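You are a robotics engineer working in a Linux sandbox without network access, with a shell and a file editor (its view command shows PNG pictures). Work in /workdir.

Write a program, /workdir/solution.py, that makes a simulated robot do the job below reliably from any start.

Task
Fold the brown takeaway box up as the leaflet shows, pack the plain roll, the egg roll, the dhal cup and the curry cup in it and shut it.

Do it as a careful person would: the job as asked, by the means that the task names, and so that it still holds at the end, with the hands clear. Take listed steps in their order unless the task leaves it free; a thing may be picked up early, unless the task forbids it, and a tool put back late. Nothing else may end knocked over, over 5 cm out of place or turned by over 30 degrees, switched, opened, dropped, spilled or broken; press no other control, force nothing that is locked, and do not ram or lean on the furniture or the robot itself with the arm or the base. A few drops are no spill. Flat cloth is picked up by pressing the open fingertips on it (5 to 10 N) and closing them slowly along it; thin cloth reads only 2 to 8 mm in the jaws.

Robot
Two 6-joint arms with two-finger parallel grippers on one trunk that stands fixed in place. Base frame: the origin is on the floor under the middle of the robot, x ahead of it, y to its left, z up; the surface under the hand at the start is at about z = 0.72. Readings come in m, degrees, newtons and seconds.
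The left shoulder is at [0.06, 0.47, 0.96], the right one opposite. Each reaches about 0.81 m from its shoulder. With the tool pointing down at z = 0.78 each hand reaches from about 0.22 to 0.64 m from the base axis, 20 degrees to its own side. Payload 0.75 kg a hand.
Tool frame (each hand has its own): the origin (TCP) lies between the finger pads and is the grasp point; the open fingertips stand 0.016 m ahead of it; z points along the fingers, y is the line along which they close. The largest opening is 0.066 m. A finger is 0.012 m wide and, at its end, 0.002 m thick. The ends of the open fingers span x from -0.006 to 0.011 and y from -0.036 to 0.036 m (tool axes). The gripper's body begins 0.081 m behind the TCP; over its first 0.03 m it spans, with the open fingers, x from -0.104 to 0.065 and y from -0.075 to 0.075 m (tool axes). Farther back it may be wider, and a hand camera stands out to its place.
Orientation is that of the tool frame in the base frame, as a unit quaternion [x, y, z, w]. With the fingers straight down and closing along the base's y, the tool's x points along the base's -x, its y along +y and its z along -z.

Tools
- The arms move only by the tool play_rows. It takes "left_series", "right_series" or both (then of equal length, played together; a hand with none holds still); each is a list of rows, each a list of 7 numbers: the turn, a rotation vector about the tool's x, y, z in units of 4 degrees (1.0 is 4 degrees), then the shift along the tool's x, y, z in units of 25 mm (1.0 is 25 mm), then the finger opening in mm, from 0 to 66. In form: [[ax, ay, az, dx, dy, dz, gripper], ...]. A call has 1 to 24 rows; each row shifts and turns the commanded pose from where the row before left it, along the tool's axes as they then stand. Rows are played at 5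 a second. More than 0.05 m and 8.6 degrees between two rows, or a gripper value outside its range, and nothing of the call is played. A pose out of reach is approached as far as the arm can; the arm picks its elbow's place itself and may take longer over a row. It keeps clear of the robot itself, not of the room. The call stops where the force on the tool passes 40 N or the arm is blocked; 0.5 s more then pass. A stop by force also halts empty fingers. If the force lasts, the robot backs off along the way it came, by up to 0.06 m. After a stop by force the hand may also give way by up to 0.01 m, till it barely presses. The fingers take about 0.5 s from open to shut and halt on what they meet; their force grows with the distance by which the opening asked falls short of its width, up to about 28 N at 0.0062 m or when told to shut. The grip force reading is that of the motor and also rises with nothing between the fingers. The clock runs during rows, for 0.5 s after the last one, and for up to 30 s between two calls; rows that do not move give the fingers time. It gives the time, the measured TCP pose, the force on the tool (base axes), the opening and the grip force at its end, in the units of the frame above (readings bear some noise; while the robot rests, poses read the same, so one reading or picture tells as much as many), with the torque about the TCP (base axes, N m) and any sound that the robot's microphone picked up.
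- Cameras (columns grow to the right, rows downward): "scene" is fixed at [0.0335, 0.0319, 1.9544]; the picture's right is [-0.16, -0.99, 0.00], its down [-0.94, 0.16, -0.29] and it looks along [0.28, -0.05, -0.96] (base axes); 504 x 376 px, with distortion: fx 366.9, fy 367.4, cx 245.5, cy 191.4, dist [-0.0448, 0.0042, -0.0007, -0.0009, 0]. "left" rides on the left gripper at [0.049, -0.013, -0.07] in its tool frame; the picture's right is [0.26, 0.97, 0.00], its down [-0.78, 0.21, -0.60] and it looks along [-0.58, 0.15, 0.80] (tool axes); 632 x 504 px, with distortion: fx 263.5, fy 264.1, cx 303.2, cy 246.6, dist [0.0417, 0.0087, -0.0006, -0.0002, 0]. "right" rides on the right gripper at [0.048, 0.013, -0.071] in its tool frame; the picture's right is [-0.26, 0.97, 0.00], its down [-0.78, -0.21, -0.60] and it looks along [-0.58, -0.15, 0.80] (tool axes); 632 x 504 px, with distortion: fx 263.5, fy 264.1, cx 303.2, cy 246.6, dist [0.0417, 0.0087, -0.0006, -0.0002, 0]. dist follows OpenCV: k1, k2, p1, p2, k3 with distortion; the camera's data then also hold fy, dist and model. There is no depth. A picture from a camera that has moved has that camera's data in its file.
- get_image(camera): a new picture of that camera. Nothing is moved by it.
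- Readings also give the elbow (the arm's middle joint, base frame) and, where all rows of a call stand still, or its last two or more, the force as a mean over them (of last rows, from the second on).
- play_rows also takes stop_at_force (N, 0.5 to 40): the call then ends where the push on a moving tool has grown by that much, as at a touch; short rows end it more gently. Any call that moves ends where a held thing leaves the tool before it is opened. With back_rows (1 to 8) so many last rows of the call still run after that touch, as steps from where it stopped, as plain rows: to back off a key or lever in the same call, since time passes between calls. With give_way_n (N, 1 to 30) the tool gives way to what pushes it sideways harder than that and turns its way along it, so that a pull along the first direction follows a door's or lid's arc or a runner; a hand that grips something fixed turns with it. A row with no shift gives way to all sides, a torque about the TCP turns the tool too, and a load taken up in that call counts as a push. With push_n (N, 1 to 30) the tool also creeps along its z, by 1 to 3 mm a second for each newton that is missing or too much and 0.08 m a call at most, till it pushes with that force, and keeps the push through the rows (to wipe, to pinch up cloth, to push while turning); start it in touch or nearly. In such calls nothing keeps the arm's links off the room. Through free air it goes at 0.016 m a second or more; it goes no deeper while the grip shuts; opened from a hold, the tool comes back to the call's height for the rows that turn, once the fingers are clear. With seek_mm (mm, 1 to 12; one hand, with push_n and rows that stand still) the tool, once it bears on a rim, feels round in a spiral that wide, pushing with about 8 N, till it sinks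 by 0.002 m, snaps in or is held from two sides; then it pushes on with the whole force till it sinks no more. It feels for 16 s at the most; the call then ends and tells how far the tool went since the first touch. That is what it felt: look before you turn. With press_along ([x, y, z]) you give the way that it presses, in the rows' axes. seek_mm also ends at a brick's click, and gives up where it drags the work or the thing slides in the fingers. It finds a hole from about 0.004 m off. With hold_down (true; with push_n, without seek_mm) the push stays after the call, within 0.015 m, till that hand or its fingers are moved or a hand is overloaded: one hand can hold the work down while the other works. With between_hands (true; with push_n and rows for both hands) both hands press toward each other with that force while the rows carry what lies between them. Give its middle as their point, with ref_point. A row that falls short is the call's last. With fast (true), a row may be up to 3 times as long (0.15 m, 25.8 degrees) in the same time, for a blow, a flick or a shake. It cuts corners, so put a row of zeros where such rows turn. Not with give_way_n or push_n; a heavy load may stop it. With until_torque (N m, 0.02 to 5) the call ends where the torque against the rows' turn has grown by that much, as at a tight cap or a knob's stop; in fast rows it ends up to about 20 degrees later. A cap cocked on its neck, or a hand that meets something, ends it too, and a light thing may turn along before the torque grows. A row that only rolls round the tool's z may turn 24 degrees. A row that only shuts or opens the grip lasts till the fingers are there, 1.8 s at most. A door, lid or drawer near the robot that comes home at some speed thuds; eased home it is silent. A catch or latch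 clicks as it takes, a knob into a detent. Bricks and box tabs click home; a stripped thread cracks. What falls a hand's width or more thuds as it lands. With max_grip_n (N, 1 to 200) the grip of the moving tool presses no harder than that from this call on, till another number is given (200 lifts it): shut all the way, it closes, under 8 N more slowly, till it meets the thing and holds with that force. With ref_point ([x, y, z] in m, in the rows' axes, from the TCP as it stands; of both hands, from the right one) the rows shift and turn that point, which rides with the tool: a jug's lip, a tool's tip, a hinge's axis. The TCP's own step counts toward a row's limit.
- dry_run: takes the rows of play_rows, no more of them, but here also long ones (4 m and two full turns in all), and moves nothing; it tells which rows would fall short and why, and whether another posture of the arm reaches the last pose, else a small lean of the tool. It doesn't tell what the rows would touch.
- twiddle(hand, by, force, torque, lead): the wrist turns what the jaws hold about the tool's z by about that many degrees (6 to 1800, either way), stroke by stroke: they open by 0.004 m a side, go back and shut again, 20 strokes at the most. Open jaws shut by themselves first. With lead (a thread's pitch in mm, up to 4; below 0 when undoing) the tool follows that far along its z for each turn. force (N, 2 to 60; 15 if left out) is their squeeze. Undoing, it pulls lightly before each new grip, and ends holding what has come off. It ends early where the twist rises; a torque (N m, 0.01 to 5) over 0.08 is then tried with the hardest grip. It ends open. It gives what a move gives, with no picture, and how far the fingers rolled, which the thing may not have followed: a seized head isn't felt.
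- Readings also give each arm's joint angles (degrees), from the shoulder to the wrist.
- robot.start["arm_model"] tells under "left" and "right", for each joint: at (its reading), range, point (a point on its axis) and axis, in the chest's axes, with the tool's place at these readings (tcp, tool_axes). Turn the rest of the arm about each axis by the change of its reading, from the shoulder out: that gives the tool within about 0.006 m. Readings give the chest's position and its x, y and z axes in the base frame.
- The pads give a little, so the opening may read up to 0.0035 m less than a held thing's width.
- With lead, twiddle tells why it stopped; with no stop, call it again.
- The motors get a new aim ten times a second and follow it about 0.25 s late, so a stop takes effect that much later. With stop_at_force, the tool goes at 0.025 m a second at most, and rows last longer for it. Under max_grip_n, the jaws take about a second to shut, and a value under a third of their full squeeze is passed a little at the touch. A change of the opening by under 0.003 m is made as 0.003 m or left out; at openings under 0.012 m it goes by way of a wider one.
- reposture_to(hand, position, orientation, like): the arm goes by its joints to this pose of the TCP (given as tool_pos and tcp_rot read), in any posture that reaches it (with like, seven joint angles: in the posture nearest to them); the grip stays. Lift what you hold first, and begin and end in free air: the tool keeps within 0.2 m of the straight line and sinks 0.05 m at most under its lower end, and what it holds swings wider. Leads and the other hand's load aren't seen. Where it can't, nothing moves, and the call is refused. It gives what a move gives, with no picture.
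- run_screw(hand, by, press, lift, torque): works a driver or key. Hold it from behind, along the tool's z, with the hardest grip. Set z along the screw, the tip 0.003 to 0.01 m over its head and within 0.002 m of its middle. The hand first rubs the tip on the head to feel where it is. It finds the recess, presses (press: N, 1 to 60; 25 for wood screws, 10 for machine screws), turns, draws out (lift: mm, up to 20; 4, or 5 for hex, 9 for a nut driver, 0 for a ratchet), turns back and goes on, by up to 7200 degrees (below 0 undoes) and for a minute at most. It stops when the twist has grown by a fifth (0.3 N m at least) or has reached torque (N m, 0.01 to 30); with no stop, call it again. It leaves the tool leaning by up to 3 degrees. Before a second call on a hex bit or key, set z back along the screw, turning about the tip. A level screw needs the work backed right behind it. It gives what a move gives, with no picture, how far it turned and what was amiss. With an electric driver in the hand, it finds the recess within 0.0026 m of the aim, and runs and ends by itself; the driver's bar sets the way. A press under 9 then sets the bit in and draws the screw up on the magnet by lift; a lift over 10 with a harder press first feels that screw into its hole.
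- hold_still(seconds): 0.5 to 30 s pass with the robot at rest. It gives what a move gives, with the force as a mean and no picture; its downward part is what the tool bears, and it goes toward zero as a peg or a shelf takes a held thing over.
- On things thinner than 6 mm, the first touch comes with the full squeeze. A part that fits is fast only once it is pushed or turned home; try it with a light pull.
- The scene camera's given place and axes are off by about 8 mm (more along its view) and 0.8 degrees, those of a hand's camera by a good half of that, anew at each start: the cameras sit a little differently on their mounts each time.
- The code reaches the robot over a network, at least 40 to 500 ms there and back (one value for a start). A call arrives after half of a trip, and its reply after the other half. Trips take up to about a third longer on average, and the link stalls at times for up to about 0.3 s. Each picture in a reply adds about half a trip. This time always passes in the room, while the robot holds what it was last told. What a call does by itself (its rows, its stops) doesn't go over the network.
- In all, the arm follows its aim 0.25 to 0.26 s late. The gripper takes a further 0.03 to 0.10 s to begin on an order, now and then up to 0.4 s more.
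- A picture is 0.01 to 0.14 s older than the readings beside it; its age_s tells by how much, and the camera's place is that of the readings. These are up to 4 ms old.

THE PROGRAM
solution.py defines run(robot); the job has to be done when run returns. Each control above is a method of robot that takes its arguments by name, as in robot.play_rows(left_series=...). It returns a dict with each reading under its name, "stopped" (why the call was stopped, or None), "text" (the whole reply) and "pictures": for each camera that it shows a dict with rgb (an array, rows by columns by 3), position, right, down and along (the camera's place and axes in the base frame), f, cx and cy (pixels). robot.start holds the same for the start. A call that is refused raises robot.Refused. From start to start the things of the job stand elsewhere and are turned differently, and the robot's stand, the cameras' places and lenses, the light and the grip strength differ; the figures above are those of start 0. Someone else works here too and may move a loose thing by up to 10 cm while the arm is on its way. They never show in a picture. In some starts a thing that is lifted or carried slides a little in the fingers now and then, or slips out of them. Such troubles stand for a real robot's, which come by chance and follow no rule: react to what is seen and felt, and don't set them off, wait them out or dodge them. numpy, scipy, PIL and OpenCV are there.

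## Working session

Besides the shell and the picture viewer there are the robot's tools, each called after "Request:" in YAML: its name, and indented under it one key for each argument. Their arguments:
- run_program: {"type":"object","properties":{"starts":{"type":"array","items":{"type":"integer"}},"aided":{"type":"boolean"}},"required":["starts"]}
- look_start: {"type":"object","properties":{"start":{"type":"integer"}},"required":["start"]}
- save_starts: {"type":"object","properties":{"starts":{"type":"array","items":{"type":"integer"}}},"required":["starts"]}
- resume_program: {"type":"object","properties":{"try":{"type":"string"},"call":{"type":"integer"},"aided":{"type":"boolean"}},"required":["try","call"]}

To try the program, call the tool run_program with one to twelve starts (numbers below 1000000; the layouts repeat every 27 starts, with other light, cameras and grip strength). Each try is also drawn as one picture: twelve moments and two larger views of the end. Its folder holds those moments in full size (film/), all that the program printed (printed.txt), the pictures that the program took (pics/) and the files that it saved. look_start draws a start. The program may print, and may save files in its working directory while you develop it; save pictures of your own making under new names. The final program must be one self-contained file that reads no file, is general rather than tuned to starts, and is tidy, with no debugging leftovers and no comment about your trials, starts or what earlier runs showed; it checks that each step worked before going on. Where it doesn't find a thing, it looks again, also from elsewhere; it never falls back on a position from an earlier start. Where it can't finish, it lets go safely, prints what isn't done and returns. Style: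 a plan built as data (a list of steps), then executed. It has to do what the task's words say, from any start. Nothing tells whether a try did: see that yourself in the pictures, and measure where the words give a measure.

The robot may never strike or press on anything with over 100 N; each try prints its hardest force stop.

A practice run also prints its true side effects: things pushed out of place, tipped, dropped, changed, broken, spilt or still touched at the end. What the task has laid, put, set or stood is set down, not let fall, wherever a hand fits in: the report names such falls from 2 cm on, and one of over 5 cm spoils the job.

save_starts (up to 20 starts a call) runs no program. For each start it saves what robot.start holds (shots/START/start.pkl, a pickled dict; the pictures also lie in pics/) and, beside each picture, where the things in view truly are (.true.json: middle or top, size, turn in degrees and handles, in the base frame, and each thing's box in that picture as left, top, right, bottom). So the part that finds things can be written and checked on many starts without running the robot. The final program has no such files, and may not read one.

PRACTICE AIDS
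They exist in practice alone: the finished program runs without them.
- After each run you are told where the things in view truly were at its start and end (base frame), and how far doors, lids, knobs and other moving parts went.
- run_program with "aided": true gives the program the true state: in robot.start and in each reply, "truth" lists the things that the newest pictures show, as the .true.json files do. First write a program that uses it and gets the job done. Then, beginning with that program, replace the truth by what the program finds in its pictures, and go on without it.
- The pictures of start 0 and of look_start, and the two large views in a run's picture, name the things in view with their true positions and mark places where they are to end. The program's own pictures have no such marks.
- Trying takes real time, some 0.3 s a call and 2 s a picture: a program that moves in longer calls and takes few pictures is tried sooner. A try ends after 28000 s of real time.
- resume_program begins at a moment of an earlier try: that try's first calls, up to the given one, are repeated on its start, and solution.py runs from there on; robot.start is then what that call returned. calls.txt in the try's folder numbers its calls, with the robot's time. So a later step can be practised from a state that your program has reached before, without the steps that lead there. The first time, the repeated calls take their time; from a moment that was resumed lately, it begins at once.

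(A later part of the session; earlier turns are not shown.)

```bash
cd /workdir; cat src/a_base.py src/f_rig.py
```

```text
import re
from itertools import product

import cv2
import numpy as np
from scipy.spatial.transform import Rotation

HANDS = ("left", "right")
UP = np.array([0.0, 0.0, 1.0])
TABLE = 0.72


# ---------------------------------------------------------------- frames

def unit(v):
    v = np.asarray(v, float)
    return v / np.linalg.norm(v, axis=-1, keepdims=True)


def rotation(vector):
    return cv2.Rodrigues(np.asarray(vector, float))[0]


def turn(axis, degrees):
    return rotation(unit(axis) * np.radians(degrees))


def turn_vector(R):
    return Rotation.from_matrix(R).as_rotvec()


def frame(R=None, p=(0, 0, 0)):
    T = np.eye(4)
    if R is not None:
        T[:3, :3] = R
    T[:3, 3] = p
    return T


def inverse(T):
    return frame(T[:3, :3].T, -T[:3, :3].T @ T[:3, 3])


def apply(T, points):
    return np.asarray(points, float) @ T[:3, :3].T + T[:3, 3]


def about(point, axis, degrees):
    """The motion that turns about a line."""
    R = turn(axis, degrees)
    return frame(R, np.asarray(point, float) - R @ np.asarray(point, float))


def nudge(six):
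    """A small motion from a shift and a rotation vector."""
    return frame(rotation(six[3:6]), six[:3])


def gap(A, B):
    """Shift and rotation vector from frame A to frame B, in A's axes."""
    D = inverse(A) @ B
    return np.r_[D[:3, 3], turn_vector(D[:3, :3])]


def on_table(x, y, yaw, z=0.0):
    return frame(turn(UP, yaw), (x, y, z))


def yaw_of(T):
    return float(np.degrees(np.arctan2(T[1, 0], T[0, 0])))


# ---------------------------------------------------------------- pictures

def disc(size):
    return cv2.getStructuringElement(cv2.MORPH_ELLIPSE, (size, size))


class Picture:
    def __init__(self, data):
        self.rgb = np.asarray(data["rgb"])[:, :, :3].astype(np.float32)
        self.rgb *= np.clip(140 / (np.percentile(self.rgb, 80) + 1), 1, 8)
        self.height, self.width = self.rgb.shape[:2]
        self.f = np.array([data["f"], data.get("fy", data["f"])], float)
        self.centre = np.array([data["cx"], data["cy"]], float)
        self.dist = np.asarray(data.get("dist", np.zeros(5)), float)
        u, _, vt = np.linalg.svd(np.c_[data["right"], data["down"], data["along"]])
        self.pose = frame(u @ vt, data["position"])
        soft = cv2.GaussianBlur(self.rgb, (0, 0), 0.8)
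        self.grey = soft.mean(axis=2)
        self.warmth = (soft[..., 0] - soft[..., 2]) / (soft[..., 0] + soft[..., 2] + 40)
        self.redness = (soft[..., 0] - soft[..., 1]) / (soft[..., 0] + soft[..., 1] + 40)
        shade = np.log(self.grey + 10)
        self.flutes = cv2.GaussianBlur(cv2.morphologyEx(shade, cv2.MORPH_BLACKHAT, disc(11)), (0, 0), 1.0)
        self.hidden = np.zeros_like(self.grey)
        self.hide(cv2.morphologyEx(((self.grey < 55) & (self.warmth < 0.1)).astype(np.uint8), cv2.MORPH_OPEN, disc(7)))

    def hide(self, mask):
        """Notes where the robot itself stands in the picture."""
        self.hidden = np.maximum(self.hidden, cv2.dilate(mask, disc(9)))

    def project(self, points):
        """Pixels of points that are given in the camera's frame."""
        depth = np.maximum(points[..., 2], 1e-3)
        x, y = np.clip(points[..., 0] / depth, -3, 3), np.clip(points[..., 1] / depth, -3, 3)
        k1, k2, p1, p2 = self.dist[:4]
        r2 = x * x + y * y
        s = 1 + k1 * r2 + k2 * r2 * r2
        return np.stack([x * s + 2 * p1 * x * y + p2 * (r2 + 2 * x * x),
                         y * s + p1 * (r2 + 2 * y * y) + 2 * p2 * x * y], -1) * self.f + self.centre

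    def rays(self, pixels):
        """Directions, in the camera's frame, in which pixels look."""
        K = np.array([[self.f[0], 0, self.centre[0]], [0, self.f[1], self.centre[1]], [0, 0, 1]])
        flat = cv2.undistortPoints(np.asarray(pixels, float).reshape(-1, 1, 2), K, self.dist)[:, 0]
        return np.c_[flat, np.ones(len(flat))]

    def inside(self, pixels, margin=2):
        return ((pixels[..., 0] > margin) & (pixels[..., 0] < self.width - 1 - margin)
                & (pixels[..., 1] > margin) & (pixels[..., 1] < self.height - 1 - margin))


def sample(image, pixels):
    pixels = np.asarray(pixels, np.float32)
    flat = pixels.reshape(-1, pixels.shape[-2], 2)
    values = cv2.remap(image, flat[..., 0], flat[..., 1], cv2.INTER_LINEAR, borderMode=cv2.BORDER_REPLICATE)
    return values.reshape(pixels.shape[:-1] + image.shape[2:])


def peak(scores, steps):
    """Place and height of the highest score of each row, between the samples."""
    rows = np.arange(len(scores))
    k = np.clip(scores.argmax(axis=1), 1, scores.shape[1] - 2)
    a, b, c = scores[rows, k - 1], scores[rows, k], scores[rows, k + 1]
    shift = np.clip(0.5 * (a - c) / np.minimum(a - 2 * b + c, -1e-9), -1, 1)
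    return steps[k] + shift * (steps[1] - steps[0]), b


# ---------------------------------------------------------------- moving and looking

FRICTION = np.radians([0.35, 0.75, 0.43, 0.18, 0.18, 0.34])  # how far each joint trails its command
STIFFNESS = np.array([90.0, 300.0, 220.0, 30.0, 75.0, 15.0])  # N m per radian
OPEN = 0.066


class Trouble(Exception):
    """A step did not go as it should."""


class Stopped(Trouble):
    """The robot ended a move by itself."""


def line(A, B, step=0.03, degrees=7.0):
    """Frames from A (left out) to B."""
    six = gap(A, B)
    count = int(max(np.linalg.norm(six[:3]) / step, np.degrees(np.linalg.norm(six[3:])) / degrees)) + 1
    return [A @ nudge(six * (k + 1) / count) for k in range(count)]


def row_of(why):
    """The row in which a call was stopped."""
    found = re.search(r"row (\d+)", why)
    return int(found.group(1)) if found else 24


def tip_at(R, point, local=TIP):
    """The tool's frame with these axes that puts a point of the tool on the given one."""
    return frame(R, np.asarray(point, float) - R @ local)


def raised(T, height):
    return frame(p=UP * height) @ T


def pointing(way, elevation):
    """Tool axes that point along a level way and this steeply down, with the camera underneath."""
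    return tool_axes(way * np.cos(np.radians(elevation)) - UP * np.sin(np.radians(elevation)), np.cross(UP, way))


class Rig:
    """The robot, moved by where its tools truly are to be."""

    def __init__(self, robot):
        self.robot, self.reading, self.belief = robot, robot.start, Belief()
        self.opening = {hand: robot.start[hand + "_width"] for hand in HANDS}
        self.aim, self.sent, self.heading, self.sag = {}, {}, {}, {}
        self.food, self.edge, self.clicks = {}, 0.0, 0
        for hand in HANDS:
            self.take_stock(hand)

    def take_stock(self, hand):
        self.aim[hand], self.heading[hand], self.sag[hand] = self.joints(hand), np.zeros(6), np.radians([0, 0.4, -0.3, 0, 0, 0])
        self.sent[hand] = links(hand, self.joints(hand))[0]

    def joints(self, hand):
        return joints_of(self.reading, hand)

    def width(self, hand):
        return self.reading[hand + "_width"]

    def force(self, hand):
        return np.array(self.reading[hand + "_force"])

    def tool(self, hand):
        return self.belief.tool(hand, self.joints(hand))

    def aimed(self, hand):
        return self.belief.tool(hand, self.aim[hand])

    def solve(self, hand, poses, near=None):
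        """Joint readings along these true poses, or None where one is out of reach."""
        offset = self.belief.x[OFFSETS[hand]]
        path = [self.aim[hand] if near is None else near]
        for T in poses:
            q = solve_joints(hand, T, path[-1] + offset)
            if q is None or joint_room(q - offset) < 1.5:
                return None
            path.append(q - offset)
        return path[1:]

    def course(self, hand, poses, opening=None, force=(0, 0, 0), at=TIP):
        """Stations through true poses, bearing on the point `at` of the tool with the force."""
        path = self.solve(hand, poses)
        if path is None:
            raise Trouble(f"the {hand} hand does not reach there")
        forces = np.broadcast_to(force, (len(poses), 3))
        return self.stations(hand, path, opening, [np.r_[F, np.cross(T[:3, :3] @ at, F)] for T, F in zip(poses, forces)])

    def stations(self, hand, path, opening=None, wrenches=None):
        """For each set of joint angles: these, the way the joints move, the pose to command and the opening."""
        openings = np.broadcast_to(self.opening[hand] if opening is None else opening, len(path))
        stations, last, heading = [], self.aim[hand], self.heading[hand]
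        for k, q in enumerate(path):
            heading, last = np.clip(heading + (q - last) / np.radians(0.1), -1, 1), q
            give = 0 if wrenches is None else jacobian(hand, q).T @ wrenches[k] / STIFFNESS
            stations.append((q, heading, links(hand, q - self.sag[hand] + FRICTION * heading + give)[0], openings[k]))
        return stations

    def drive(self, courses, carrying=False, **options):
        """Plays equally long lists of stations, one list for each hand that moves."""
        done, total, slips = 0, len(next(iter(courses.values()))), 0
        while done < total:
            rows, owners, sent = {hand: [] for hand in courses}, [], dict(self.sent)
            for k in range(done, total):
                count = max(len(line(sent[hand], course[k][2], 0.048, 8.4)) for hand, course in courses.items())
                if owners and len(owners) + count > 24:
                    break
                for hand, course in courses.items():
                    start, whole = sent[hand], gap(sent[hand], course[k][2])
                    for T in (start @ nudge(whole * (n + 1) / count) for n in range(count)):
                        six, sent[hand] = gap(sent[hand], T), T
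                        rows[hand].append([*map(float, np.r_[np.degrees(six[3:]) / 4, six[:3] / 0.025, np.clip(course[k][3], 0, OPEN) * 1000])])
                owners += [k] * count
            self.reading = self.robot.play_rows(**{hand + "_series": rows[hand] for hand in courses}, **options)
            self.clicks += self.reading["text"].count("click")
            why = self.reading["stopped"] or "".join(re.findall(r"out of reach.*", self.reading["text"]))
            if why:
                done, slips = owners[min(row_of(why), len(owners)) - 1], slips + 1
                for hand, course in courses.items():
                    self.take_stock(hand)
                    self.opening[hand] = course[done][3]
                if carrying or slips > 4 or "left the tool" not in why:
                    raise Stopped(f"a move was stopped: {why}")
            else:
                done = owners[-1] + 1
                for hand, course in courses.items():
                    self.aim[hand], self.heading[hand], self.sent[hand], self.opening[hand] = course[done - 1]

    def play(self, hand, poses, opening=None, force=(0, 0, 0), at=TIP, **options):
        self.drive({hand: self.course(hand, poses, opening, force, at)}, **options)

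    def follow(self, hand, path, opening=None, **options):
        self.drive({hand: self.stations(hand, path, opening)}, **options)

    def miss(self, hand):
        """How far the fingertips stand off their aim."""
        return apply(self.tool(hand), TIP) - apply(self.aimed(hand), TIP)

    def trim(self, hand):
        """Learns from a move through free air how far the joints come to rest off their aim."""
        error = 0.75 * np.clip(self.joints(hand) - self.aim[hand], -0.02, 0.02)
        self.aim[hand], self.sag[hand] = self.aim[hand] + error, self.sag[hand] + error

    def insist(self, hand, again, way, allowed):
        """Presses harder, by trimming and moving again, till the fingertips are that near their aim along a way. Tells whether they are."""
        for _ in range(3):
            if abs(self.miss(hand) @ way) < allowed or np.linalg.norm(self.force(hand)) > 25:
                break
            self.trim(hand)
            again()
        return abs(self.miss(hand) @ way) < 2 * allowed

    def go(self, hand, T, opening=None, step=0.03, degrees=7.0, **options):
        self.play(hand, line(self.aimed(hand), T, step, degrees), opening, **options)

    def grip(self, hand, opening, rows=3, **options):
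        self.play(hand, [self.aimed(hand)] * rows, opening, **options)

    def wait(self, seconds):
        self.reading = self.robot.hold_still(seconds=seconds)

    def swing(self, hand, q, opening=None):
        """Goes by the joints."""
        count = int(np.abs(q - self.aim[hand]).max() / np.radians(6.5)) + 1
        self.follow(hand, list(np.linspace(self.aim[hand], q, count + 1)[1:]), opening)

    def posture(self, hand, poses):
        """The joints at the first of these poses from which all are reached with most room, and that room."""
        best, poses = (None, -1.0), poses[:1] + [T for A, B in zip(poses, poses[1:]) for T in line(A, B, 0.06, 12.0)]
        for roll in (-2.0, 2.0):
            path = self.solve(hand, poses, np.array([0, 0, np.pi / 2, 0, np.pi / 2, roll]))
            if path is not None and np.abs(np.diff(path, axis=0)).max(initial=0) < 0.8:
                best = max(best, (path[0], min(map(joint_room, path))), key=lambda option: option[1])
        return best

    def choose(self, hand, options, poses):
        """Of options in falling order of liking, the first whose poses leave the joints good room, else the roomiest."""
        best = (None, 0.0)
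        for option in options:
            room = self.posture(hand, poses(option))[1]
            if room > 10:
                return option
            best = max(best, (option, room), key=lambda pair: pair[1])
        if best[0] is None:
            raise Trouble(f"the {hand} hand does not reach there")
        return best[0]

    def travel(self, hand, T, opening=None, clear=0.13, **options):
        """Goes up, over and down to a pose; the fingertips pass this high over the table."""
        def above(T):
            return raised(T, max(0.0, TABLE + clear - apply(T, TIP)[2]))

        q, _ = self.posture(hand, [above(T), T])
        if q is None:
            raise Trouble(f"the {hand} hand does not reach there")
        up = self.solve(hand, line(self.aimed(hand), above(self.aimed(hand))))
        start = up[-1] if up else self.aim[hand]
        count = int(np.abs(q - start).max() / np.radians(6.5)) + 1
        over = self.solve(hand, [above(self.belief.tool(hand, p)) for p in np.linspace(start, q, count + 1)[1:]], start)
        over = over or list(np.linspace(start, q, count + 1)[1:])
        path = (up or []) + over + self.solve(hand, line(above(T), T), q)
        openings = np.full(len(path), self.opening[hand] if opening is None else opening)
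        openings[:len(up or [])] = self.opening[hand]
        self.follow(hand, path, openings, **options)
        self.trim(hand)
        self.belief.loosen(hand)

    def park(self, hand):
        """Takes a hand to its own side, out of the scene camera's way."""
        place = tip_at(pointing(X_AXIS, 90), (0.33, np.sign(SHOULDERS[hand][1]) * 0.58, TABLE + 0.26))
        if np.linalg.norm(gap(self.aimed(hand), place)[:3]) > 0.06:
            self.travel(hand, place, OPEN, 0.24)

    def view(self, hand, target, options):
        """Turns a hand's camera on a point; the options are level ways to look, elevations of the tool and distances."""
        def pose(option):
            way, elevation, distance = option
            return tip_at(pointing(unit(way), elevation), target, self.belief.mounts[hand][:3, 3] + distance * unit([-0.36, 0, 0.93]))

        self.travel(hand, pose(self.choose(hand, options, lambda option: [pose(option)])), OPEN, 0.16)

    def picture(self, camera):
        picture = Picture(self.robot.get_image(camera=camera)["pictures"][camera])
        if camera in self.belief.mounts:
            picture.hide(finger_mask(picture, self.belief.mounts[camera], self.width(camera)))
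        return picture

    def posture_for(self, camera):
        return None if camera == "scene" else self.joints(camera)

    def eye(self, camera, picture):
        return self.belief.eye(camera, picture, self.posture_for(camera))

    def glance(self, camera, moved=None, picture=None, reaches=(0.0,), least=GOOD_MATCH):
        """Fits the box to a picture and tells whether it fits; `moved` gives the angles at which creases that were just worked should rest."""
        spans = {name: (-45 if "ear" in name else -4, min(angle + 35, 125)) for name, angle in (moved or {}).items()}
        for name in spans:
            self.belief.expect(name, moved[name], 20)
        picture, q = picture or self.picture(camera), self.posture_for(camera)
        return any(self.belief.see_box(camera, picture, q, spans, reach, least) for reach in reaches)

    def look(self, camera, moved=None, picture=None, reach=0.0):
        if not self.glance(camera, moved, picture, (reach, 0.04), FAIR_MATCH):
            raise Trouble("the box does not show as it should")

    def review(self, moved=None, camera="left"):
        """Looks at the box after handling it; from higher up if it does not show well from where the hand is."""
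        self.belief.unsettle()
        if not self.glance(camera, moved, reaches=(0.0, 0.04)) or any(self.belief.doubt(name) > 4 for name in moved or ()):
            self.belief.unsettle(0.02, 8)
            self.overlook(camera)
            self.look(camera, moved, reach=0.08)

    def overlook(self, hand):
        middle = self.belief.box()[:3, 3]
        way = (middle - SHOULDERS[hand]) * (1, 1, 0)
        self.view(hand, middle, [(way, elevation, 0.33) for elevation in (95, 85, 75, 65, 55, 45)])
```

```bash
cd /workdir; cat src/c_blank.py src/h_lid.py src/j_plan.py
```

```text
# ---------------------------------------------------------------- the box

# The box's frame lies in the middle of its floor, halfway through the card: x toward the right side,
# y toward the lid, z up. Outlines are those of the flat blank, in mm, anticlockwise, each beginning
# with its crease.
CARD = 0.003
HALF_WIDTH, HALF_DEPTH, WALL = 0.0965, 0.0815, 0.0533


def mirrored(outline):
    return [(-x, y) for x, y in outline[1::-1] + outline[:1:-1]]


SIDE = [(96.5, 81.5), (96.5, -81.5), (100, -78.2), (148, -78.2), (149.8, -78.2), (149.8, 78.2), (148, 78.2), (100, 78.2)]
FRONT_EAR = [(148, -78.2), (99.7, -78.2), (99.7, -137), (138, -137), (148, -119)]
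BACK_EAR = [(99.7, 78.2), (148, 78.2), (148, 119), (138, 137), (99.7, 137)]
WING = [(92, 280), (92, 141), (106, 146), (116, 153.5), (124, 163), (131, 175), (137, 189), (137, 263)]
PANELS = {
    "floor": (None, [(-96.5, -81.5), (96.5, -81.5), (96.5, 81.5), (-96.5, 81.5)]),
    "right side": ("floor", SIDE),
    "left side": ("floor", mirrored(SIDE)),
    "right front ear": ("right side", FRONT_EAR),
    "left front ear": ("left side", mirrored(FRONT_EAR)),
    "right back ear": ("right side", BACK_EAR),
    "left back ear": ("left side", mirrored(BACK_EAR)),
    "front wall": ("floor", [(98, -81.5), (-98, -81.5), (-98, -134.8), (98, -134.8)]),
    "wall top": ("front wall", [(94, -134.8), (-94, -134.8), (-94, -141.5), (94, -141.5)]),
    "inner wall": ("wall top", [(94, -141.5), (-94, -141.5), (-92, -191.5), (-70, -191.5), (-69, -194), (-37, -194),
                                (-36, -191.5), (36, -191.5), (37, -194), (69, -194), (70, -191.5), (92, -191.5)]),
    "back wall": ("floor", [(-98, 81.5), (98, 81.5), (98, 134.8), (-98, 134.8)]),
    "lid": ("back wall", [(-92, 134.8), (92, 134.8), (92, 287.6), (-92, 287.6)]),
    "right lid wing": ("lid", WING),
    "left lid wing": ("lid", mirrored(WING)),
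    "lid flap": ("lid", [(-87, 287.6), (87, 287.6), (75, 332), (-75, 332)]),
}
OUTLINES = {name: np.c_[np.array(outline) / 1000, np.zeros(len(outline))] for name, (_, outline) in PANELS.items()}
CREASES = list(PANELS)[1:]
SLOTS = [np.array([(x0, -72.8, 0), (x1, -72.8, 0), (x1, -77.2, 0), (x0, -77.2, 0)]) / 1000
         for x0, x1 in ((34.7, 71.3), (-71.3, -34.7))]


def crease(name):
    """A point of a panel's crease and the axis about which it folds up, on the flat blank."""
    a, b = OUTLINES[name][:2]
    return (a + b) / 2, unit(b - a)


def panel_frames(angles):
    """For each panel, the motion from the flat blank to where it is at these fold angles."""
    frames = {"floor": np.eye(4)}
    for name in CREASES:
        frames[name] = frames[PANELS[name][0]] @ about(*crease(name), angles.get(name, 0.0))
    return frames


def tilt_back(rig, degrees=84.0):
    """Takes the box by its front wall and tips it backward, so that the table bends the back wall's crease."""
    def grasp(side, height=0.0):
        return rig.belief.box() @ tip_at(tool_axes(-UP, side * Y_AXIS), (0, -0.0782, 0.014 + height))

    def tipped(side, a):
        box, start = rig.belief.box(), grasp(side)
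        lead = about(apply(start, TIP), -box[:3, 0], min(a, 4))
        return about(apply(box, (0, HALF_DEPTH, -CARD / 2)), -box[:3, 0], a) @ lead @ start

    side = rig.choose(HAND, (1, -1), lambda side: [grasp(side, 0.07)] + [tipped(side, a) for a in np.arange(0, degrees + 1, 7)])
    rig.travel(HAND, grasp(side, 0.07), 0.035, 0.09)
    rig.look(HAND)
    rig.play(HAND, line(rig.aimed(HAND), grasp(side, 0.05), 0.01) + [grasp(side, height) for height in (0.035, 0.02, 0.01)], 0.035)
    rig.trim(HAND)
    rig.play(HAND, [grasp(side)] * 5, [0.035] + [0] * 4, max_grip_n=200)
    rig.play(HAND, [tipped(side, a) for a in np.arange(0, degrees + 1, 4)], 0)
    rig.wait(8)
    back = np.arange(degrees, -1, -4)
    rig.play(HAND, [tipped(side, a) for a in back] + [grasp(side)] * 3, [0] * len(back) + [0.03] * 3)
    rig.play(HAND, [grasp(side, height) for height in (0.01, 0.025, 0.045, 0.065, 0.085)], 0.03)
    rig.view(HAND, rig.belief.box()[:3, 3], [(turn(UP, slant) @ X_AXIS, 90, 0.3) for slant in (0, -20, 20)])
    rig.review({"back wall": 33})
    if flap_angle(rig, "back wall") < 20:
        raise Trouble("the back wall does not stay up")


LID = 0.1528


def heading(degrees):
    return np.array([np.cos(np.radians(degrees)), np.sin(np.radians(degrees))])


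def on_lid(wall, lid, along):
    """A point (out, up) of the lid's outer face that far from its crease, at these angles of the back wall and the lid."""
    return WALL * heading(wall) + along * heading(wall + lid) + CARD / 2 * heading(wall + lid - 90)


def on_flap(wall, lid, flap, along):
    return WALL * heading(wall) + LID * heading(wall + lid) + along * heading(wall + lid + flap) + CARD / 2 * heading(wall + lid + flap - 90)


def shut_lid(rig):
    """The left hand leads the lid over by its far corner and holds it by the hinge; the right braces the box and tucks the flap in."""
    def left(lean, point, which, opening, side=None):
        """The front (1) or the rear (-1) fingertip at a point."""
        side = side or chosen
        axes = turn(-Y_AXIS, lean) @ tool_axes(-UP, side * X_AXIS)
        return hinge(rig, "back wall") @ tip_at(axes, (point[0], 0, point[1]), finger(-side * which, opening)), opening

    def right(point, elevation, slant=None):
        G = hinge(rig, "back wall")
        return tip_at(pointing(turn(UP, aslant if slant is None else slant) @ G[:3, 0], elevation), apply(G, (point[0], 0, point[1])))

    def fork(wall, lid, side=None):
        opening = np.interp(wall + lid, [72, 86], [OPEN, 0.04])
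        return left(max(wall + lid - 150, -72), on_lid(wall, lid, LID - 0.02), -1, opening, side)

    def astride(lid, side=None):
        front, rear = on_lid(90, lid, 0.048), np.array([CARD / 2 + 0.001, WALL - 0.014])
        return left(-np.degrees(np.arctan2(*np.abs(front - rear)[::-1])), front, 1, np.linalg.norm(front - rear), side)

    def plane(force):
        return np.asarray(force, float) @ hinge(rig, "back wall")[:3, [0, 2]].T

    def lead(stations, force=(0, 0)):
        return rig.course(HAND, [T for T, _ in stations], [g for _, g in stations], plane(force))

    def go(*args):
        rig.drive({HAND: lead(*args)})

    def bearing(lid, along):
        return 0.3 / along * heading(lid + 180)

    start, flap = flap_angle(rig, "back wall"), flap_angle(rig, "lid flap")
    raising = [(wall, 0) for wall in np.linspace(start, 90, 12)] + [(90, lid) for lid in np.linspace(4, 44, 11)]
    brace = np.array([-2 * HALF_DEPTH - 0.008, 0.035])
    aslant = rig.choose("right", (0, -15, 15, -30, 30), lambda slant: [right(brace + (-0.03, 0.08), 45, slant), right(brace, 45, slant), right(on_flap(90, 75, 105, 0.026), 30, slant)])
    chosen = rig.choose(HAND, (1, -1), lambda side: [fork(*p, side)[0] for p in raising] + [astride(lid, side)[0] for lid in range(44, 95, 10)])
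    rig.travel(HAND, fork(start, 0)[0] @ frame(p=-UP * 0.08), OPEN, 0.2)
    rig.look(HAND)
    rig.travel("right", right(brace - (0.03, 0), 45), 0, 0.1)
    rig.look("right")
    rig.go("right", right(brace, 45), step=0.01)
    rig.go(HAND, fork(start - 2, 0)[0] @ frame(p=-UP * 0.03), step=0.015)
    rig.go(HAND, fork(start - 2, 0)[0], step=0.015)
    for part in np.array_split(np.array(raising), 2):
        go([fork(*p) for p in part])
    far, near = on_lid(90, 44, LID - 0.02), on_lid(90, 44, 0.048)
    go([left(lean, far, -1, 0.04) for lean in np.linspace(-20, -54, 6)] + [left(-54, far, -1, opening) for opening in (0.03, 0.02, 0.01, 0, 0)], bearing(44, 0.13))
    alongs = np.linspace(0.125, 0.048, 9)
    go([left(lean, on_lid(90, 44, along), 1, 0) for lean, along in zip(np.linspace(-50, -25, 9), alongs)],
       [bearing(44, along) + 0.08 / along * heading(-46) for along in alongs])
    go([left(-25, near, 1, opening) for opening in np.linspace(0.01, OPEN, 6)] + [left(lean, near, 1, OPEN) for lean in np.linspace(-30, -54, 5)], bearing(44, 0.048))
    go([astride(lid) for lid in np.linspace(44, 61, 6)], np.linspace(bearing(44, 0.048), (-1, -7.5), 6))
    rig.go("right", right(brace + (-0.05, 0.03), 40))
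    rig.go("right", right(on_flap(90, 61, flap, 0.027) + (-0.08, 0.01), 45))
    for name, angle, doubt in (("back wall", 90, 2), ("lid", 61, 5), ("lid flap", flap, 4)):
        rig.belief.expect(name, angle, doubt)
    rig.review(camera="right")
    now = flap_angle(rig, "back wall"), flap_angle(rig, "lid"), flap_angle(rig, "lid flap")
    touch = on_flap(*now, 0.03) + 0.003 * heading(sum(now) - 90)
    rig.go("right", right(touch + (-0.03, 0.02), 32))
    rig.go("right", right(touch + (0.003, 0.008), 32), step=0.012)
    rig.trim("right")
    sag = dict(rig.sag)

    def tuck(*ends, count=5):
        lids, flaps, pushes = np.linspace(ends[0], ends[-1], count).T
        points = [on_flap(90, lid, angle, 0.03) + 0.0026 * heading(lid + angle) for lid, angle in zip(lids, flaps)]
        push = np.outer(pushes, heading(-10))
        rig.drive({"right": rig.course("right", [right(point, 32) for point in points], 0, plane(push)),
                   HAND: lead([astride(lid) for lid in lids], (-1, -7) - push * (0.9, 0))})

    def insist(station):
        for _ in range(3):
            if max(abs(rig.miss(hand) @ rig.belief.box()[:3, 1]) for hand in HANDS) < 0.002:
                break
            for hand in HANDS:
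                rig.trim(hand)
            tuck(station, count=2)

    tuck((now[1], now[2], 0), (63, 82, 4))
    tuck((64, 87, 4.5), (68, 104, 5.5))
    insist((68, 104, 5.5))
    tuck((69.5, 104, 5.5), (77, 105, 5.5), count=6)
    rig.sag = sag
    last = on_flap(90, 77, 105, 0.03) + (-0.0026, 0)
    rig.drive({"right": rig.course("right", [right(last + (-off, off / 2), 32) for off in (0.002, 0.005, 0.009, 0.015, 0.03)], 0, plane(np.outer([5, 3, 1, 0, 0], heading(-10)))),
               HAND: lead([astride(lid) for lid in (78, 79, 80, 80, 80)], np.c_[[-5, -3, -1, 0, 0], [-8] * 5])})
    go([astride(lid) for lid in np.linspace(82, 93, 6)], (0, -11))
    rig.wait(5)
    rig.go(HAND, rig.aimed(HAND) @ frame(p=-UP * 0.02), step=0.005)
    rig.go(HAND, rig.aimed(HAND) @ frame(p=-UP * 0.08))
    rig.park(HAND)
    rig.view("right", rig.belief.box()[:3, 3], [(turn(UP, slant) @ Y_AXIS, elevation, 0.25) for elevation in (70, 60, 50) for slant in (-30, 0)])
    for name, angle in {"back wall": 88, "lid flap": 85, "right lid wing": 90, "left lid wing": 90}.items():
        rig.belief.expect(name, angle, 3)
    rig.review({"lid": 93}, "right")
    rig.park("right")
    if flap_angle(rig, "lid") + flap_angle(rig, "back wall") < 174:
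        raise Trouble("the lid does not stay down")


# ---------------------------------------------------------------- the job

def find_mounts(rig):
    """Finds where each hand's camera truly sits, from the open fingers in its picture."""
    for hand in HANDS:
        rig.park(hand)
        picture = rig.picture(hand)
        nominal = inverse(links(hand, rig.joints(hand))[0]) @ picture.pose
        first = Picture(rig.robot.start["pictures"][hand])
        fits = [find_mount(picture, nominal, rig.width(hand)), find_mount(first, nominal, rig.robot.start[hand + "_width"])]
        rig.belief.mounts[hand] = min(fits, key=lambda fit: fit[1])[0]


def find_box(rig):
    """Seeks the box all over the table from overhead, and else through the left hand's camera."""
    for hand in HANDS:
        rig.park(hand)
    picture = rig.picture("scene")
    rig.edge = near_edge(picture, rig.eye("scene", picture))
    rig.belief.unsettle(0.1, 30)
    try:
        rig.look("scene", picture=picture, reach=0.3)
    except Trouble:
        rig.view(HAND, rig.belief.box()[:3, 3], [(X_AXIS, elevation, 0.4) for elevation in (95, 80, 65)])
        rig.look(HAND, reach=0.25)


def survey(rig):
    """Finds the box and the food, and learns from several sides of the box how far each arm's readings are off."""
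    find_mounts(rig)
    rig.belief.place_box(on_table(0.45, 0.25, 0), 0.1, 30)
    find_box(rig)
    seek_food(rig, FOOD)
    for hand, y, views in (("right", -0.12, ((60, 85, 0.34), (90, 70, 0.3), (70, 60, 0.26))),
                           (HAND, 0.03, ((0, 90, 0.36), (-90, 90, 0.28), (80, 100, 0.28), (0, 65, 0.26)))):
        for bearing, elevation, distance in views:
            rig.view(hand, apply(rig.belief.box(), (0, y, 0)),
                     [(turn(UP, bearing) @ X_AXIS, elevation - less, distance + less / 400) for less in range(0, 51, 10)])
            rig.look(hand, reach=0.05)
        rig.park("right")


def fold_first_side(rig):
    """Raises the side that lies handier, so that the box can be moved by it."""
    if max(flap_angle(rig, name) for name in ("right side", "left side")) < 60:
        fold_flap(rig, "right side" if rig.belief.box()[0, 3] < 0.43 else "left side", 83)


def recover(rig):
    """Lets go, lifts the hands clear and finds the things anew."""
    let_go(rig)
    find_box(rig)
    seek_food(rig, FOOD)


def let_go(rig):
    for hand in HANDS:
        opening = min(rig.width(hand) + 0.012, OPEN)
        rig.grip(hand, opening, max_grip_n=200)
        away = rig.aimed(hand) @ frame(p=-UP * 0.06)
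        if apply(rig.aimed(hand), TIP)[2] < TABLE + 0.2 and rig.solve(hand, [away]):
            rig.go(hand, away, step=0.012)


PLAN = [
    ("look over the table", survey),
    ("fold a side up", fold_first_side),
    ("set the blank square", bring_box),
    ("fold the right side up", fold_flap, "right side", 83),
    ("fold the left side up", fold_flap, "left side", 83),
    ("set the blank square", bring_box),
    ("fold the right front ear in", fold_ear, "right front ear"),
    ("fold the left front ear in", fold_ear, "left front ear"),
    ("fold the right back ear in", fold_ear, "right back ear"),
    ("fold the left back ear in", fold_ear, "left back ear"),
    ("set the box square", bring_box),
    ("fold the front wall up", tilt_box),
    ("bring the box near the right arm", bring_box, 0.2, 0.135),
    ("fold the wall top and the inner wall over", roll_over),
    ("set the box square", bring_box, 0.21),
    ("fold the right lid wing up", fold_flap, "right lid wing", 94),
    ("fold the left lid wing up", fold_flap, "left lid wing", 94),
    ("fold the lid flap up", fold_flap, "lid flap", 56),
    ("set the box square", bring_box, 0.21),
    ("fold the back wall up", tilt_back),
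    ("look for the food", seek_food, FOOD),
    *[(f"pack the {name}", pack, name) for name in FOOD],
    ("bring the box near the right arm", bring_box, 0.16),
    ("shut the lid", shut_lid),
]


def run(robot):
    rig = Rig(robot)
    for index, (title, action, *arguments) in enumerate(PLAN):
        for attempt in range(4):
            try:
                if attempt:
                    recover(rig)
                action(rig, *arguments)
                break
            except (Trouble, robot.Refused) as trouble:
                print(f"{title}: {trouble}")
        else:
            let_go(rig)
            print("Not done:", "; ".join(step[0] for step in PLAN[index:]))
            return
    print("The box is folded, packed and shut.")
```

```bash
cd /workdir; cat src/i_pack.py; cat src/e_world.py
```

```text
# ---------------------------------------------------------------- moving the box

def locked(rig):
    return flap_angle(rig, "inner wall") > 85


def food_rim(name, T):
    """Points round a thing's outline."""
    size = (ROLL if "roll" in name else CUP) / 2
    a = np.radians(np.arange(0, 360, 15))
    ring = np.c_[np.cos(a), np.sin(a), 0 * a]
    return apply(T, (np.clip(1.3 * ring, -1, 1) if "roll" in name else ring) * size)


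def in_box(rig, point):
    x, y, _ = apply(inverse(rig.belief.box()), point)
    return abs(x) < HALF_WIDTH and abs(y) < HALF_DEPTH


def good_place(rig, wanted, front):
    """Where both arms reach the box well: square, safely on the table, at the wanted y or, if that is more, `front` from the food."""
    x = max(0.415, rig.edge + 0.115)
    rims = [food_rim(name, T) for name, T in rig.food.items() if not in_box(rig, T[:3, 3])]
    return on_table(x, max([wanted] + [py + front for rim in rims for px, py, _ in rim if abs(px - x) < 0.11]), 0, TABLE + CARD / 2)


def bring_box(rig, wanted=0.24, front=0.21):
    """Slides the box to a good place by one of its upright walls."""
    target = good_place(rig, wanted, front)
    off = gap(target, rig.belief.box())
    walls = ["front wall"] if locked(rig) else [name for name in ("left side", "right side") if flap_angle(rig, name) > 60]
    if not walls or (abs(off[0]) < 0.016 and -0.025 < off[1] < 0.016 and abs(np.degrees(off[5])) < 6):
        return

    def grasp(box, name, side, pitch, height=0.0):
        wall = inverse(rig.belief.box()) @ hinge(rig, name)
        middle = (np.interp(height, [0, 0.012], [0.02, 0.04]) / np.tan(np.radians(flap_angle(rig, name))) - 0.0033 * locked(rig), 0, 0.032 + height)
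        return box @ wall @ tip_at(turn(X_AXIS, pitch) @ tool_axes(-UP, side * X_AXIS), middle)

    options = [(name, side, pitch) for pitch in (0, 15, -15) for name in walls for side in (1, -1)]
    hold = rig.choose(HAND, options, lambda hold: [grasp(box, *hold, height) for box in (rig.belief.box(), target) for height in (0.05, 0)])
    rig.travel(HAND, grasp(rig.belief.box(), *hold, 0.05), 0.04, 0.18 if flap_angle(rig, "back wall") > 20 else 0.11)
    rig.look(HAND)
    box = rig.belief.box()
    rig.play(HAND, [grasp(box, *hold, height) for height in (0.04, 0.025, 0.012, 0.004, 0)], 0.036)
    rig.trim(HAND)
    rig.play(HAND, [grasp(box, *hold)] * 4, 0, max_grip_n=200)
    if not 0.001 < rig.width(HAND) < 0.014:
        raise Trouble("the wall is not in the fingers")
    rig.play(HAND, [grasp(T, *hold) for T in line(box, target, 0.012, 3.0)] + [grasp(target, *hold)] * 2, 0)
    rig.belief.place_box(on_table(*target[:2, 3], yaw_of(target)), 0.005, 2)
    rig.play(HAND, [grasp(target, *hold, height) for height in (0, 0, 0, 0.012, 0.03, 0.055)], [0.012, 0.025, 0.03, 0.036, 0.045, OPEN])
    rig.review()


# ---------------------------------------------------------------- packing

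PLACES = {"plain roll": (0.052, 0.002), "egg roll": (-0.052, 0.002), "dhal cup": (0.0, -0.025), "curry cup": (0.0, 0.035)}
GENTLE_GRIP, HOVER, FOUND = 4.0, 0.068, 0.34


def width_of(name):
    return (ROLL if "roll" in name else CUP)[0]


def holding(name, spin, pitch, lean, along):
    """The tool's frame in that of a thing that it holds."""
    height, depth = (0.0135, 0.005) if "roll" in name else (0.025, 0.012)
    return tip_at(turn(UP, spin) @ turn(Y_AXIS, lean) @ pointing(Y_AXIS, 90 - pitch), (0, along, height + 0.0002 * abs(lean)), TIP - UP * depth)


def clearance(rig, name, points):
    """How far points stand from the other food and from the box's walls."""
    gaps = [0.05]
    for other, T in rig.food.items():
        if other != name:
            x, y, z = np.abs(apply(inverse(T), points)).T
            aside = np.hypot(x, np.maximum(y - 0.042, 0)) - 0.021 if "roll" in other else np.hypot(x, y) - CUP[0] / 2
            gaps += list(np.maximum(aside, z - CUP[2]))
    x, y, z = np.abs(apply(inverse(rig.belief.box()), points)).T
    return min(gaps + list(np.maximum(np.abs(np.maximum(x - HALF_WIDTH, y - HALF_DEPTH + 0.003)) - 0.003, z - WALL)))


def finger_room(rig, name, T):
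    """The clearance of the fingers round a thing, with the tool at this pose."""
    fingers = [TIP + (x * (0.005 + 0.2 * up), side * (width_of(name) / 2 + 0.005 + 0.42 * up), -up)
               for x in (-1, 1) for side in (-1, 1) for up in (0, 0.015, 0.04)]
    return clearance(rig, name, apply(T, fingers))


def holds(rig, name, steepest):
    """The ways to take a thing where it lies, leaning by no more than that; the upright and roomy ones first."""
    def cost(way):
        return np.abs(way) @ (0, 1, 2, 3000) - 5000 * min(finger_room(rig, name, rig.food[name] @ holding(name, *way)), 0.005)

    pitches = [pitch for pitch in (0, 8, -8, 15, -15, 22, 29, 36) if pitch <= steepest]
    if "cup" in name:
        return sorted(product(range(0, 360, 15), pitches, [0], [0]), key=cost)
    return sorted(product((0, 180), pitches, (0, 5, -5, 10, -10, 14, -14), (0, 0.015, -0.015) if steepest > 15 else [0]), key=cost)


def reaches(rig, hand, *poses):
    return rig.posture(hand, [raised(T, height) for T in poses for height in (0, HOVER)])[1] > 3.5


def into_box(rig, name):
    """The left hand's way to take a thing and the thing's frame in the box, or None where it can't."""
    for way in holds(rig, name, 15):
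        T = holding(name, *way)
        if abs(way[2]) < 6 and reaches(rig, HAND, rig.food[name] @ T):
            for spin in (0, 180) if "roll" in name else (120, 60, -120, -60):
                place = on_table(*PLACES[name], spin - way[0], CARD / 2)
                if reaches(rig, HAND, rig.food[name] @ T, rig.belief.box() @ place @ T):
                    return way, place
    return None


def into_reach(rig, name):
    """A hand, its way to take a thing, and a free place from which the left hand can then take it."""
    here, box = rig.food[name], rig.belief.box()
    places = [on_table(x, y, yaw, TABLE) for x in np.arange(rig.edge + 0.04, 0.56, 0.02)
              for y in np.arange(-0.1, box[1, 3] - HALF_DEPTH - 0.02, 0.02) for yaw in range(0, 360, 30)
              if np.linalg.norm((x, y) - SHOULDERS[HAND][:2]) < 0.585]
    places = [T for T in places if food_rim(name, T)[:, 0].min() > rig.edge + 0.015 and clearance(rig, name, food_rim(name, T)) > 0.012]
    places.sort(key=lambda T: np.linalg.norm(gap(here, T) * (1, 1, 0, 0, 0, 0.03)))
    for way in holds(rig, name, 36):
        hold = holding(name, *way)
        for hand in HANDS:
            if reaches(rig, hand, here @ hold):
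                for T in places:
                    if reaches(rig, hand, T @ hold) and finger_room(rig, name, T @ hold) > 0.004 and reaches(rig, hand, here @ hold, T @ hold):
                        return hand, way, T
    raise Trouble(f"no hand reaches the {name}")


def see_food(rig, camera, picture, name, centre, reach):
    """Notes where a picture shows a thing, and tells whether it does."""
    T, misfit = find_food(picture, rig.eye(camera, picture), name, centre, reach)
    if in_box(rig, T[:3, 3]):
        T, misfit = find_food(picture, rig.eye(camera, picture), name, T[:2, 3], 0.01, CARD)
    if misfit > FOUND + 0.12 * in_box(rig, T[:3, 3]):
        return False
    if name in rig.food and ("cup" in name or T[:3, 0] @ rig.food[name][:3, 0] < 0):
        T = T @ frame(turn(UP, yaw_of(rig.food[name]) - yaw_of(T) if "cup" in name else 180))
    rig.food[name] = T
    return True


def seek_food(rig, names):
    """Looks for things from overhead, then through the hands' cameras. Returns those that are still missing."""
    for camera, place in (("scene", None), ("right", (0.45, -0.08)), (HAND, (0.45, 0.08)), (HAND, rig.belief.box()[:2, 3])):
        if camera == "scene":
            for hand in HANDS:
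                rig.park(hand)
        else:
            way = np.r_[place - SHOULDERS[camera][:2], 0]
            rig.view(camera, np.r_[place, TABLE], [(way, elevation, 0.34) for elevation in (95, 85, 75, 65)])
        picture = rig.picture(camera)
        names = [name for name in names if not see_food(rig, camera, picture, name, (0.48, 0.1), 0.32)]
        if camera == "right":
            rig.park(camera)
        if not names:
            break
    for name in names:
        rig.food.pop(name, None)
    return names


def pick_up(rig, hand, name, way):
    """Takes a thing and lifts it clear of the box's walls."""
    hold, expected = holding(name, *way), rig.food[name]
    rig.travel(hand, raised(expected @ hold, HOVER), OPEN, 0.12)
    if not see_food(rig, hand, rig.picture(hand), name, expected[:2, 3], 0.05):
        raise Trouble(f"the {name} is not where it was")
    off = gap(expected, rig.food[name])
    if np.linalg.norm(off[:3]) > 0.025 or abs(np.degrees(off[5])) > 15:
        raise Trouble(f"the {name} has moved")
    T, opening = rig.food[name] @ hold, min(width_of(name) + (0.01 if in_box(rig, expected[:3, 3]) else 0.016), OPEN)
    rig.play(hand, [raised(T, height) for height in (0.055, 0.042, 0.032, 0.026)], opening)
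    rig.trim(hand)
    rig.play(hand, [raised(T, height) for height in (0.018, 0.01, 0.004, 0)], opening)
    rig.grip(hand, 0, 8, max_grip_n=GENTLE_GRIP)
    if not -0.01 < rig.width(hand) - width_of(name) < 0.005:
        raise Trouble(f"the {name} is not in the fingers")
    rig.play(hand, [raised(T, height) for height in (0.004, 0.012, 0.025, 0.04, 0.055, HOVER)], carrying=True)


def put_down(rig, hand, name, way, place):
    """Lowers a held thing from above its place and lets go of it."""
    T, opening = place @ holding(name, *way), width_of(name) + 0.007
    rig.play(hand, [raised(T, height) for height in (HOVER, 0.055, 0.042, 0.034)], carrying=True)
    rig.trim(hand)
    rig.play(hand, [raised(T, height) for height in (0.027, 0.02, 0.013, 0.007, 0.003, 0, -0.001)], carrying=True)
    rig.food[name] = place
    rig.play(hand, [raised(T, height) for height in (0, 0, 0, 0.004, 0.012, 0.025, 0.045, HOVER, HOVER)], [opening] * 7 + [OPEN] * 2)
    if not see_food(rig, hand, rig.picture(hand), name, place[:2, 3], 0.03):
        raise Trouble(f"the {name} is not where it was put")


def packed(rig, name):
    off = gap(rig.belief.box() @ on_table(*PLACES[name], 0), rig.food[name])
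    return abs(off[0]) < 0.009 and abs(off[1]) < 0.012 and ("cup" in name or abs(np.sin(off[5])) < 0.15)


def pack(rig, name):
    """Puts a thing in its place in the box, by way of a place on the table where the left hand does not reach it."""
    if name not in rig.food and seek_food(rig, [name]):
        raise Trouble(f"the {name} is nowhere to be seen")
    for _ in range(4):
        if packed(rig, name):
            return
        plan = into_box(rig, name)
        if plan is None:
            hand, way, place = into_reach(rig, name)
            rig.park(HANDS[hand == HAND])
            pick_up(rig, hand, name, way)
            rig.travel(hand, raised(place @ holding(name, *way), HOVER), clear=HOVER, carrying=True)
            put_down(rig, hand, name, way, place)
            rig.park("right")
        else:
            way, place = plan
            pick_up(rig, HAND, name, way)
            rig.travel(HAND, raised(rig.belief.box() @ place @ holding(name, *way), HOVER), clear=HOVER, carrying=True)
            rig.look(HAND)
            put_down(rig, HAND, name, way, rig.belief.box() @ place)
    if not packed(rig, name):
        raise Trouble(f"the {name} does not lie in its place")


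# ---------------------------------------------------------------- what is believed about the arms and the box

FAIR_MATCH, GOOD_MATCH = 0.55, 0.7  # shares of the outline that have to show
OFFSETS = {"left": slice(0, 6), "right": slice(6, 12), "scene": slice(12, 18)}
BOX, FOLDS, UNKNOWNS = slice(18, 24), slice(24, 24 + len(CREASES)), 24 + len(CREASES)


class Belief:
    """A Kalman filter over the joints' true offsets, the scene camera's, the box's place and its fold angles."""

    def __init__(self):
        self.x = np.zeros(UNKNOWNS)
        joints = np.radians([2.0, 1.0, 1.0, 3.5, 2.5, 3.0])
        self.P = np.diag(np.r_[joints, joints, 0.006, 0.006, 0.01, np.radians([0.7] * 3),
                               0.02, 0.02, 0.001, 0.002, 0.002, 0.1, [0.002] * len(CREASES)] ** 2)
        self.mounts = {}

    def box(self, x=None):
        six = (self.x if x is None else x)[BOX]
        return frame(rotation(UP * six[5]) @ rotation([six[3], six[4], 0]), six[:3] + UP * (TABLE + CARD / 2))

    def angles(self, x=None):
        return dict(zip(CREASES, np.degrees((self.x if x is None else x)[FOLDS])))

    def doubt(self, name):
        index = FOLDS.start + CREASES.index(name)
        return np.degrees(np.sqrt(self.P[index, index]))

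    def forget(self, index, value, doubt):
        self.P[index, :] = self.P[:, index] = 0
        self.x[index], self.P[index, index] = value, doubt ** 2

    def place_box(self, T, shift=0.01, degrees=3.0):
        for k, value, doubt in ((0, T[0, 3], shift), (1, T[1, 3], shift), (5, np.radians(yaw_of(T)), np.radians(degrees))):
            self.forget(BOX.start + k, value, doubt)

    def unsettle(self, shift=0.008, degrees=2.5):
        """The box has been handled: it may have moved, and its bent creases with it."""
        doubts = np.r_[shift, shift, 0, 0, 0, np.radians(degrees), np.where(np.abs(self.x[FOLDS]) > 0.15, 0.05, 0.005)]
        self.P[BOX.start:, BOX.start:] += np.diag(doubts ** 2)

    def loosen(self, hand):
        """The offsets of an arm change a little with its posture."""
        self.P[OFFSETS[hand], OFFSETS[hand]] += np.diag(np.radians([0.1, 0.15, 0.15, 0.15, 0.15, 0.15]) ** 2)

    def expect(self, name, degrees, doubt=10.0):
        self.forget(FOLDS.start + CREASES.index(name), np.radians(degrees), np.radians(doubt))

    def tool(self, hand, q, x=None):
        return links(hand, q + (self.x if x is None else x)[OFFSETS[hand]])[0]

    def eye(self, camera, picture, q, x=None):
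        x = self.x if x is None else x
        if camera == "scene":
            return picture.pose @ nudge(x[OFFSETS[camera]])
        return self.tool(camera, q, x) @ self.mounts[camera]

    def feel(self, hand, q, local, height, doubt=0.0008):
        """Takes in that a point of the tool rests at a known height."""
        def level(x):
            return apply(self.tool(hand, q, x), local)[2]

        J = np.array([(level(self.x + step) - level(self.x)) / 1e-6 for step in np.eye(UNKNOWNS) * 1e-6])
        gain = self.P @ J / (J @ self.P @ J + doubt ** 2)
        self.x, self.P = self.x + gain * (height - level(self.x)), self.P - np.outer(gain, J @ self.P)

    def see_box(self, camera, picture, q, moved, reach, least):
        """Fits the box to a picture, after seeking it that far around, and tells whether it fits.

        `moved` gives for creases the angles between which they may have come to rest."""
        unsure = HANGS_ON[EDGE_PANEL][:, [CREASES.index(name) for name in moved]].any(axis=1)
        fits = []
        for shift in [(0, 0)] + [(-1, 0), (1, 0), (0, -1), (0, 1)] * bool(moved and not reach):
            sight = Sight(self, camera, picture, q)
            sight.x[BOX][:2] += 0.012 * np.array(shift)
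            if reach:
                sight.seek(reach)
            sight.fit((15, 10, 5) if any(shift) else (30, 20, 10, 5), ~unsure)
            for name, span in moved.items():
                sight.scan(name, *span)
            fits.append((sight.fit((10, 6, 3, 3), EDGE_PANEL >= 0) - 0.02 * any(shift), sight))
            if fits[0][0] > 0.95:
                break
        match, sight = max(fits, key=lambda fit: fit[0])
        if match > least:
            self.x, self.P = sight.x[:UNKNOWNS], np.linalg.inv(sight.certainty)[:UNKNOWNS, :UNKNOWNS]
        return match > least


class Sight:
    """The fit of a belief to one picture. Six more unknowns take up the camera's own small error."""

    def __init__(self, belief, camera, picture, q):
        self.belief, self.camera, self.picture, self.q = belief, camera, picture, q
        jitter = np.r_[[0.0007] * 3, [0.002] * 3] * (0.1 if camera == "scene" else 1)
        self.prior = np.diag(np.r_[np.zeros(UNKNOWNS), jitter ** -2.0])
        self.prior[:UNKNOWNS, :UNKNOWNS] = np.linalg.inv(belief.P)
        self.expected = np.r_[belief.x, np.zeros(6)]
        self.x, self.certainty = self.expected.copy(), self.prior

    def view(self, x):
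        return inverse(self.belief.eye(self.camera, self.picture, self.q, x) @ nudge(x[UNKNOWNS:])) @ self.belief.box(x)

    def outline(self, x, among):
        return Outline(self.picture, self.view(x), panel_frames(self.belief.angles(x)), among)

    def seek(self, reach):
        """Sets the box where the picture's colours put it."""
        box, eye = self.belief.box(), self.belief.eye(self.camera, self.picture, self.q)
        marks = box_marks(self.belief.angles(), apply(inverse(box), eye[:3, 3]))
        spread = 180 if self.camera == "scene" else 30
        found, _ = TopView(self.picture, eye, box[:2, 3], reach, 0.005, margin=0.35).find(marks, yaw_of(box) + np.arange(-spread, spread, 5), CARD / 2)
        self.x[BOX.start + np.array([0, 1, 5])] = *found[:2, 3], np.radians(yaw_of(found))

    def scan(self, name, low, high):
        """Sets a crease to the angle at which the edges of what hangs on it show best."""
        k, steps = CREASES.index(name), np.arange(-2.5, 2.6, 0.5)

        def merit(angle):
            self.x[FOLDS.start + k] = angle
            outline = self.outline(self.x, HANGS_ON[EDGE_PANEL, k])
            if len(outline.index) == 0:
                return 0.0
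            shown = np.clip(outline.evidence(steps), 0, 1) * (1 - (steps / 5) ** 2)
            return (shown.max(axis=1) - 0.45).sum() - 0.5 * self.prior[FOLDS.start + k, FOLDS.start + k] * (angle - self.expected[FOLDS.start + k]) ** 2

        self.x[FOLDS.start + k] = max(np.radians(np.arange(low, high + 0.1, 1.5)), key=merit)

    def fit(self, reaches, among):
        """Draws the outline onto the edges found within fewer and fewer pixels. Returns the share that matches."""
        picture, match = self.picture, 0.0
        rigid = np.r_[OFFSETS[self.camera], BOX, UNKNOWNS:UNKNOWNS + 6]
        for reach in reaches:
            outline = self.outline(self.x, among & ((EDGE_PANEL != 0) | (reach < 6)))
            if len(outline.index) < 10:
                return 0.0
            steps = np.arange(-reach, reach + 0.1, 0.5)
            offset, strength = peak(outline.evidence(steps) * np.exp(-0.5 * (steps / reach) ** 2), steps)
            use = strength > 0.4
            if use.sum() < 10:
                return 0.0
            found, across = (outline.at + outline.across * offset[:, None])[use], outline.across[use]
            flat, index = outline.flat[use], outline.index[use]
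            scale = max(0.6, reach / 5) * np.where(EDGE_CUT[index], 1, 1.6)
            for _ in range(3):
                x, V, frames = self.x, self.view(self.x), panel_frames(self.belief.angles(self.x))
                points = posed(frames, EDGE_PANEL[index], flat)
                seen = apply(V, points)
                at = picture.project(seen)
                miss = ((at - found) * across).sum(axis=1)
                slope = np.stack([((picture.project(seen + step) - at) * across).sum(axis=1) / 1e-6
                                  for step in np.eye(3) * 1e-6], axis=1)
                J = np.zeros((len(miss), len(x)))
                for k in rigid:
                    J[:, k] = ((apply(self.view(x + 1e-6 * (np.arange(len(x)) == k)), points) - seen) * slope).sum(axis=1) / 1e-6
                for k, name in enumerate(CREASES):
                    pivot, axis = crease(name)
                    swing = np.cross(frames[name][:3, :3] @ axis, points - apply(frames[name], pivot))
                    J[:, FOLDS.start + k] = (swing @ V[:3, :3].T * slope).sum(axis=1) * HANGS_ON[EDGE_PANEL[index], k]
                weight = 1 / (scale ** 2 + miss ** 2) / 4
                self.certainty = J.T @ (J * weight[:, None]) + self.prior
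                self.x = x - np.linalg.solve(self.certainty, J.T @ (weight * miss) + self.prior @ (x - self.expected))
            match = float((np.abs(miss) < 2.5 * scale).sum() / len(outline.index))
        return match
```

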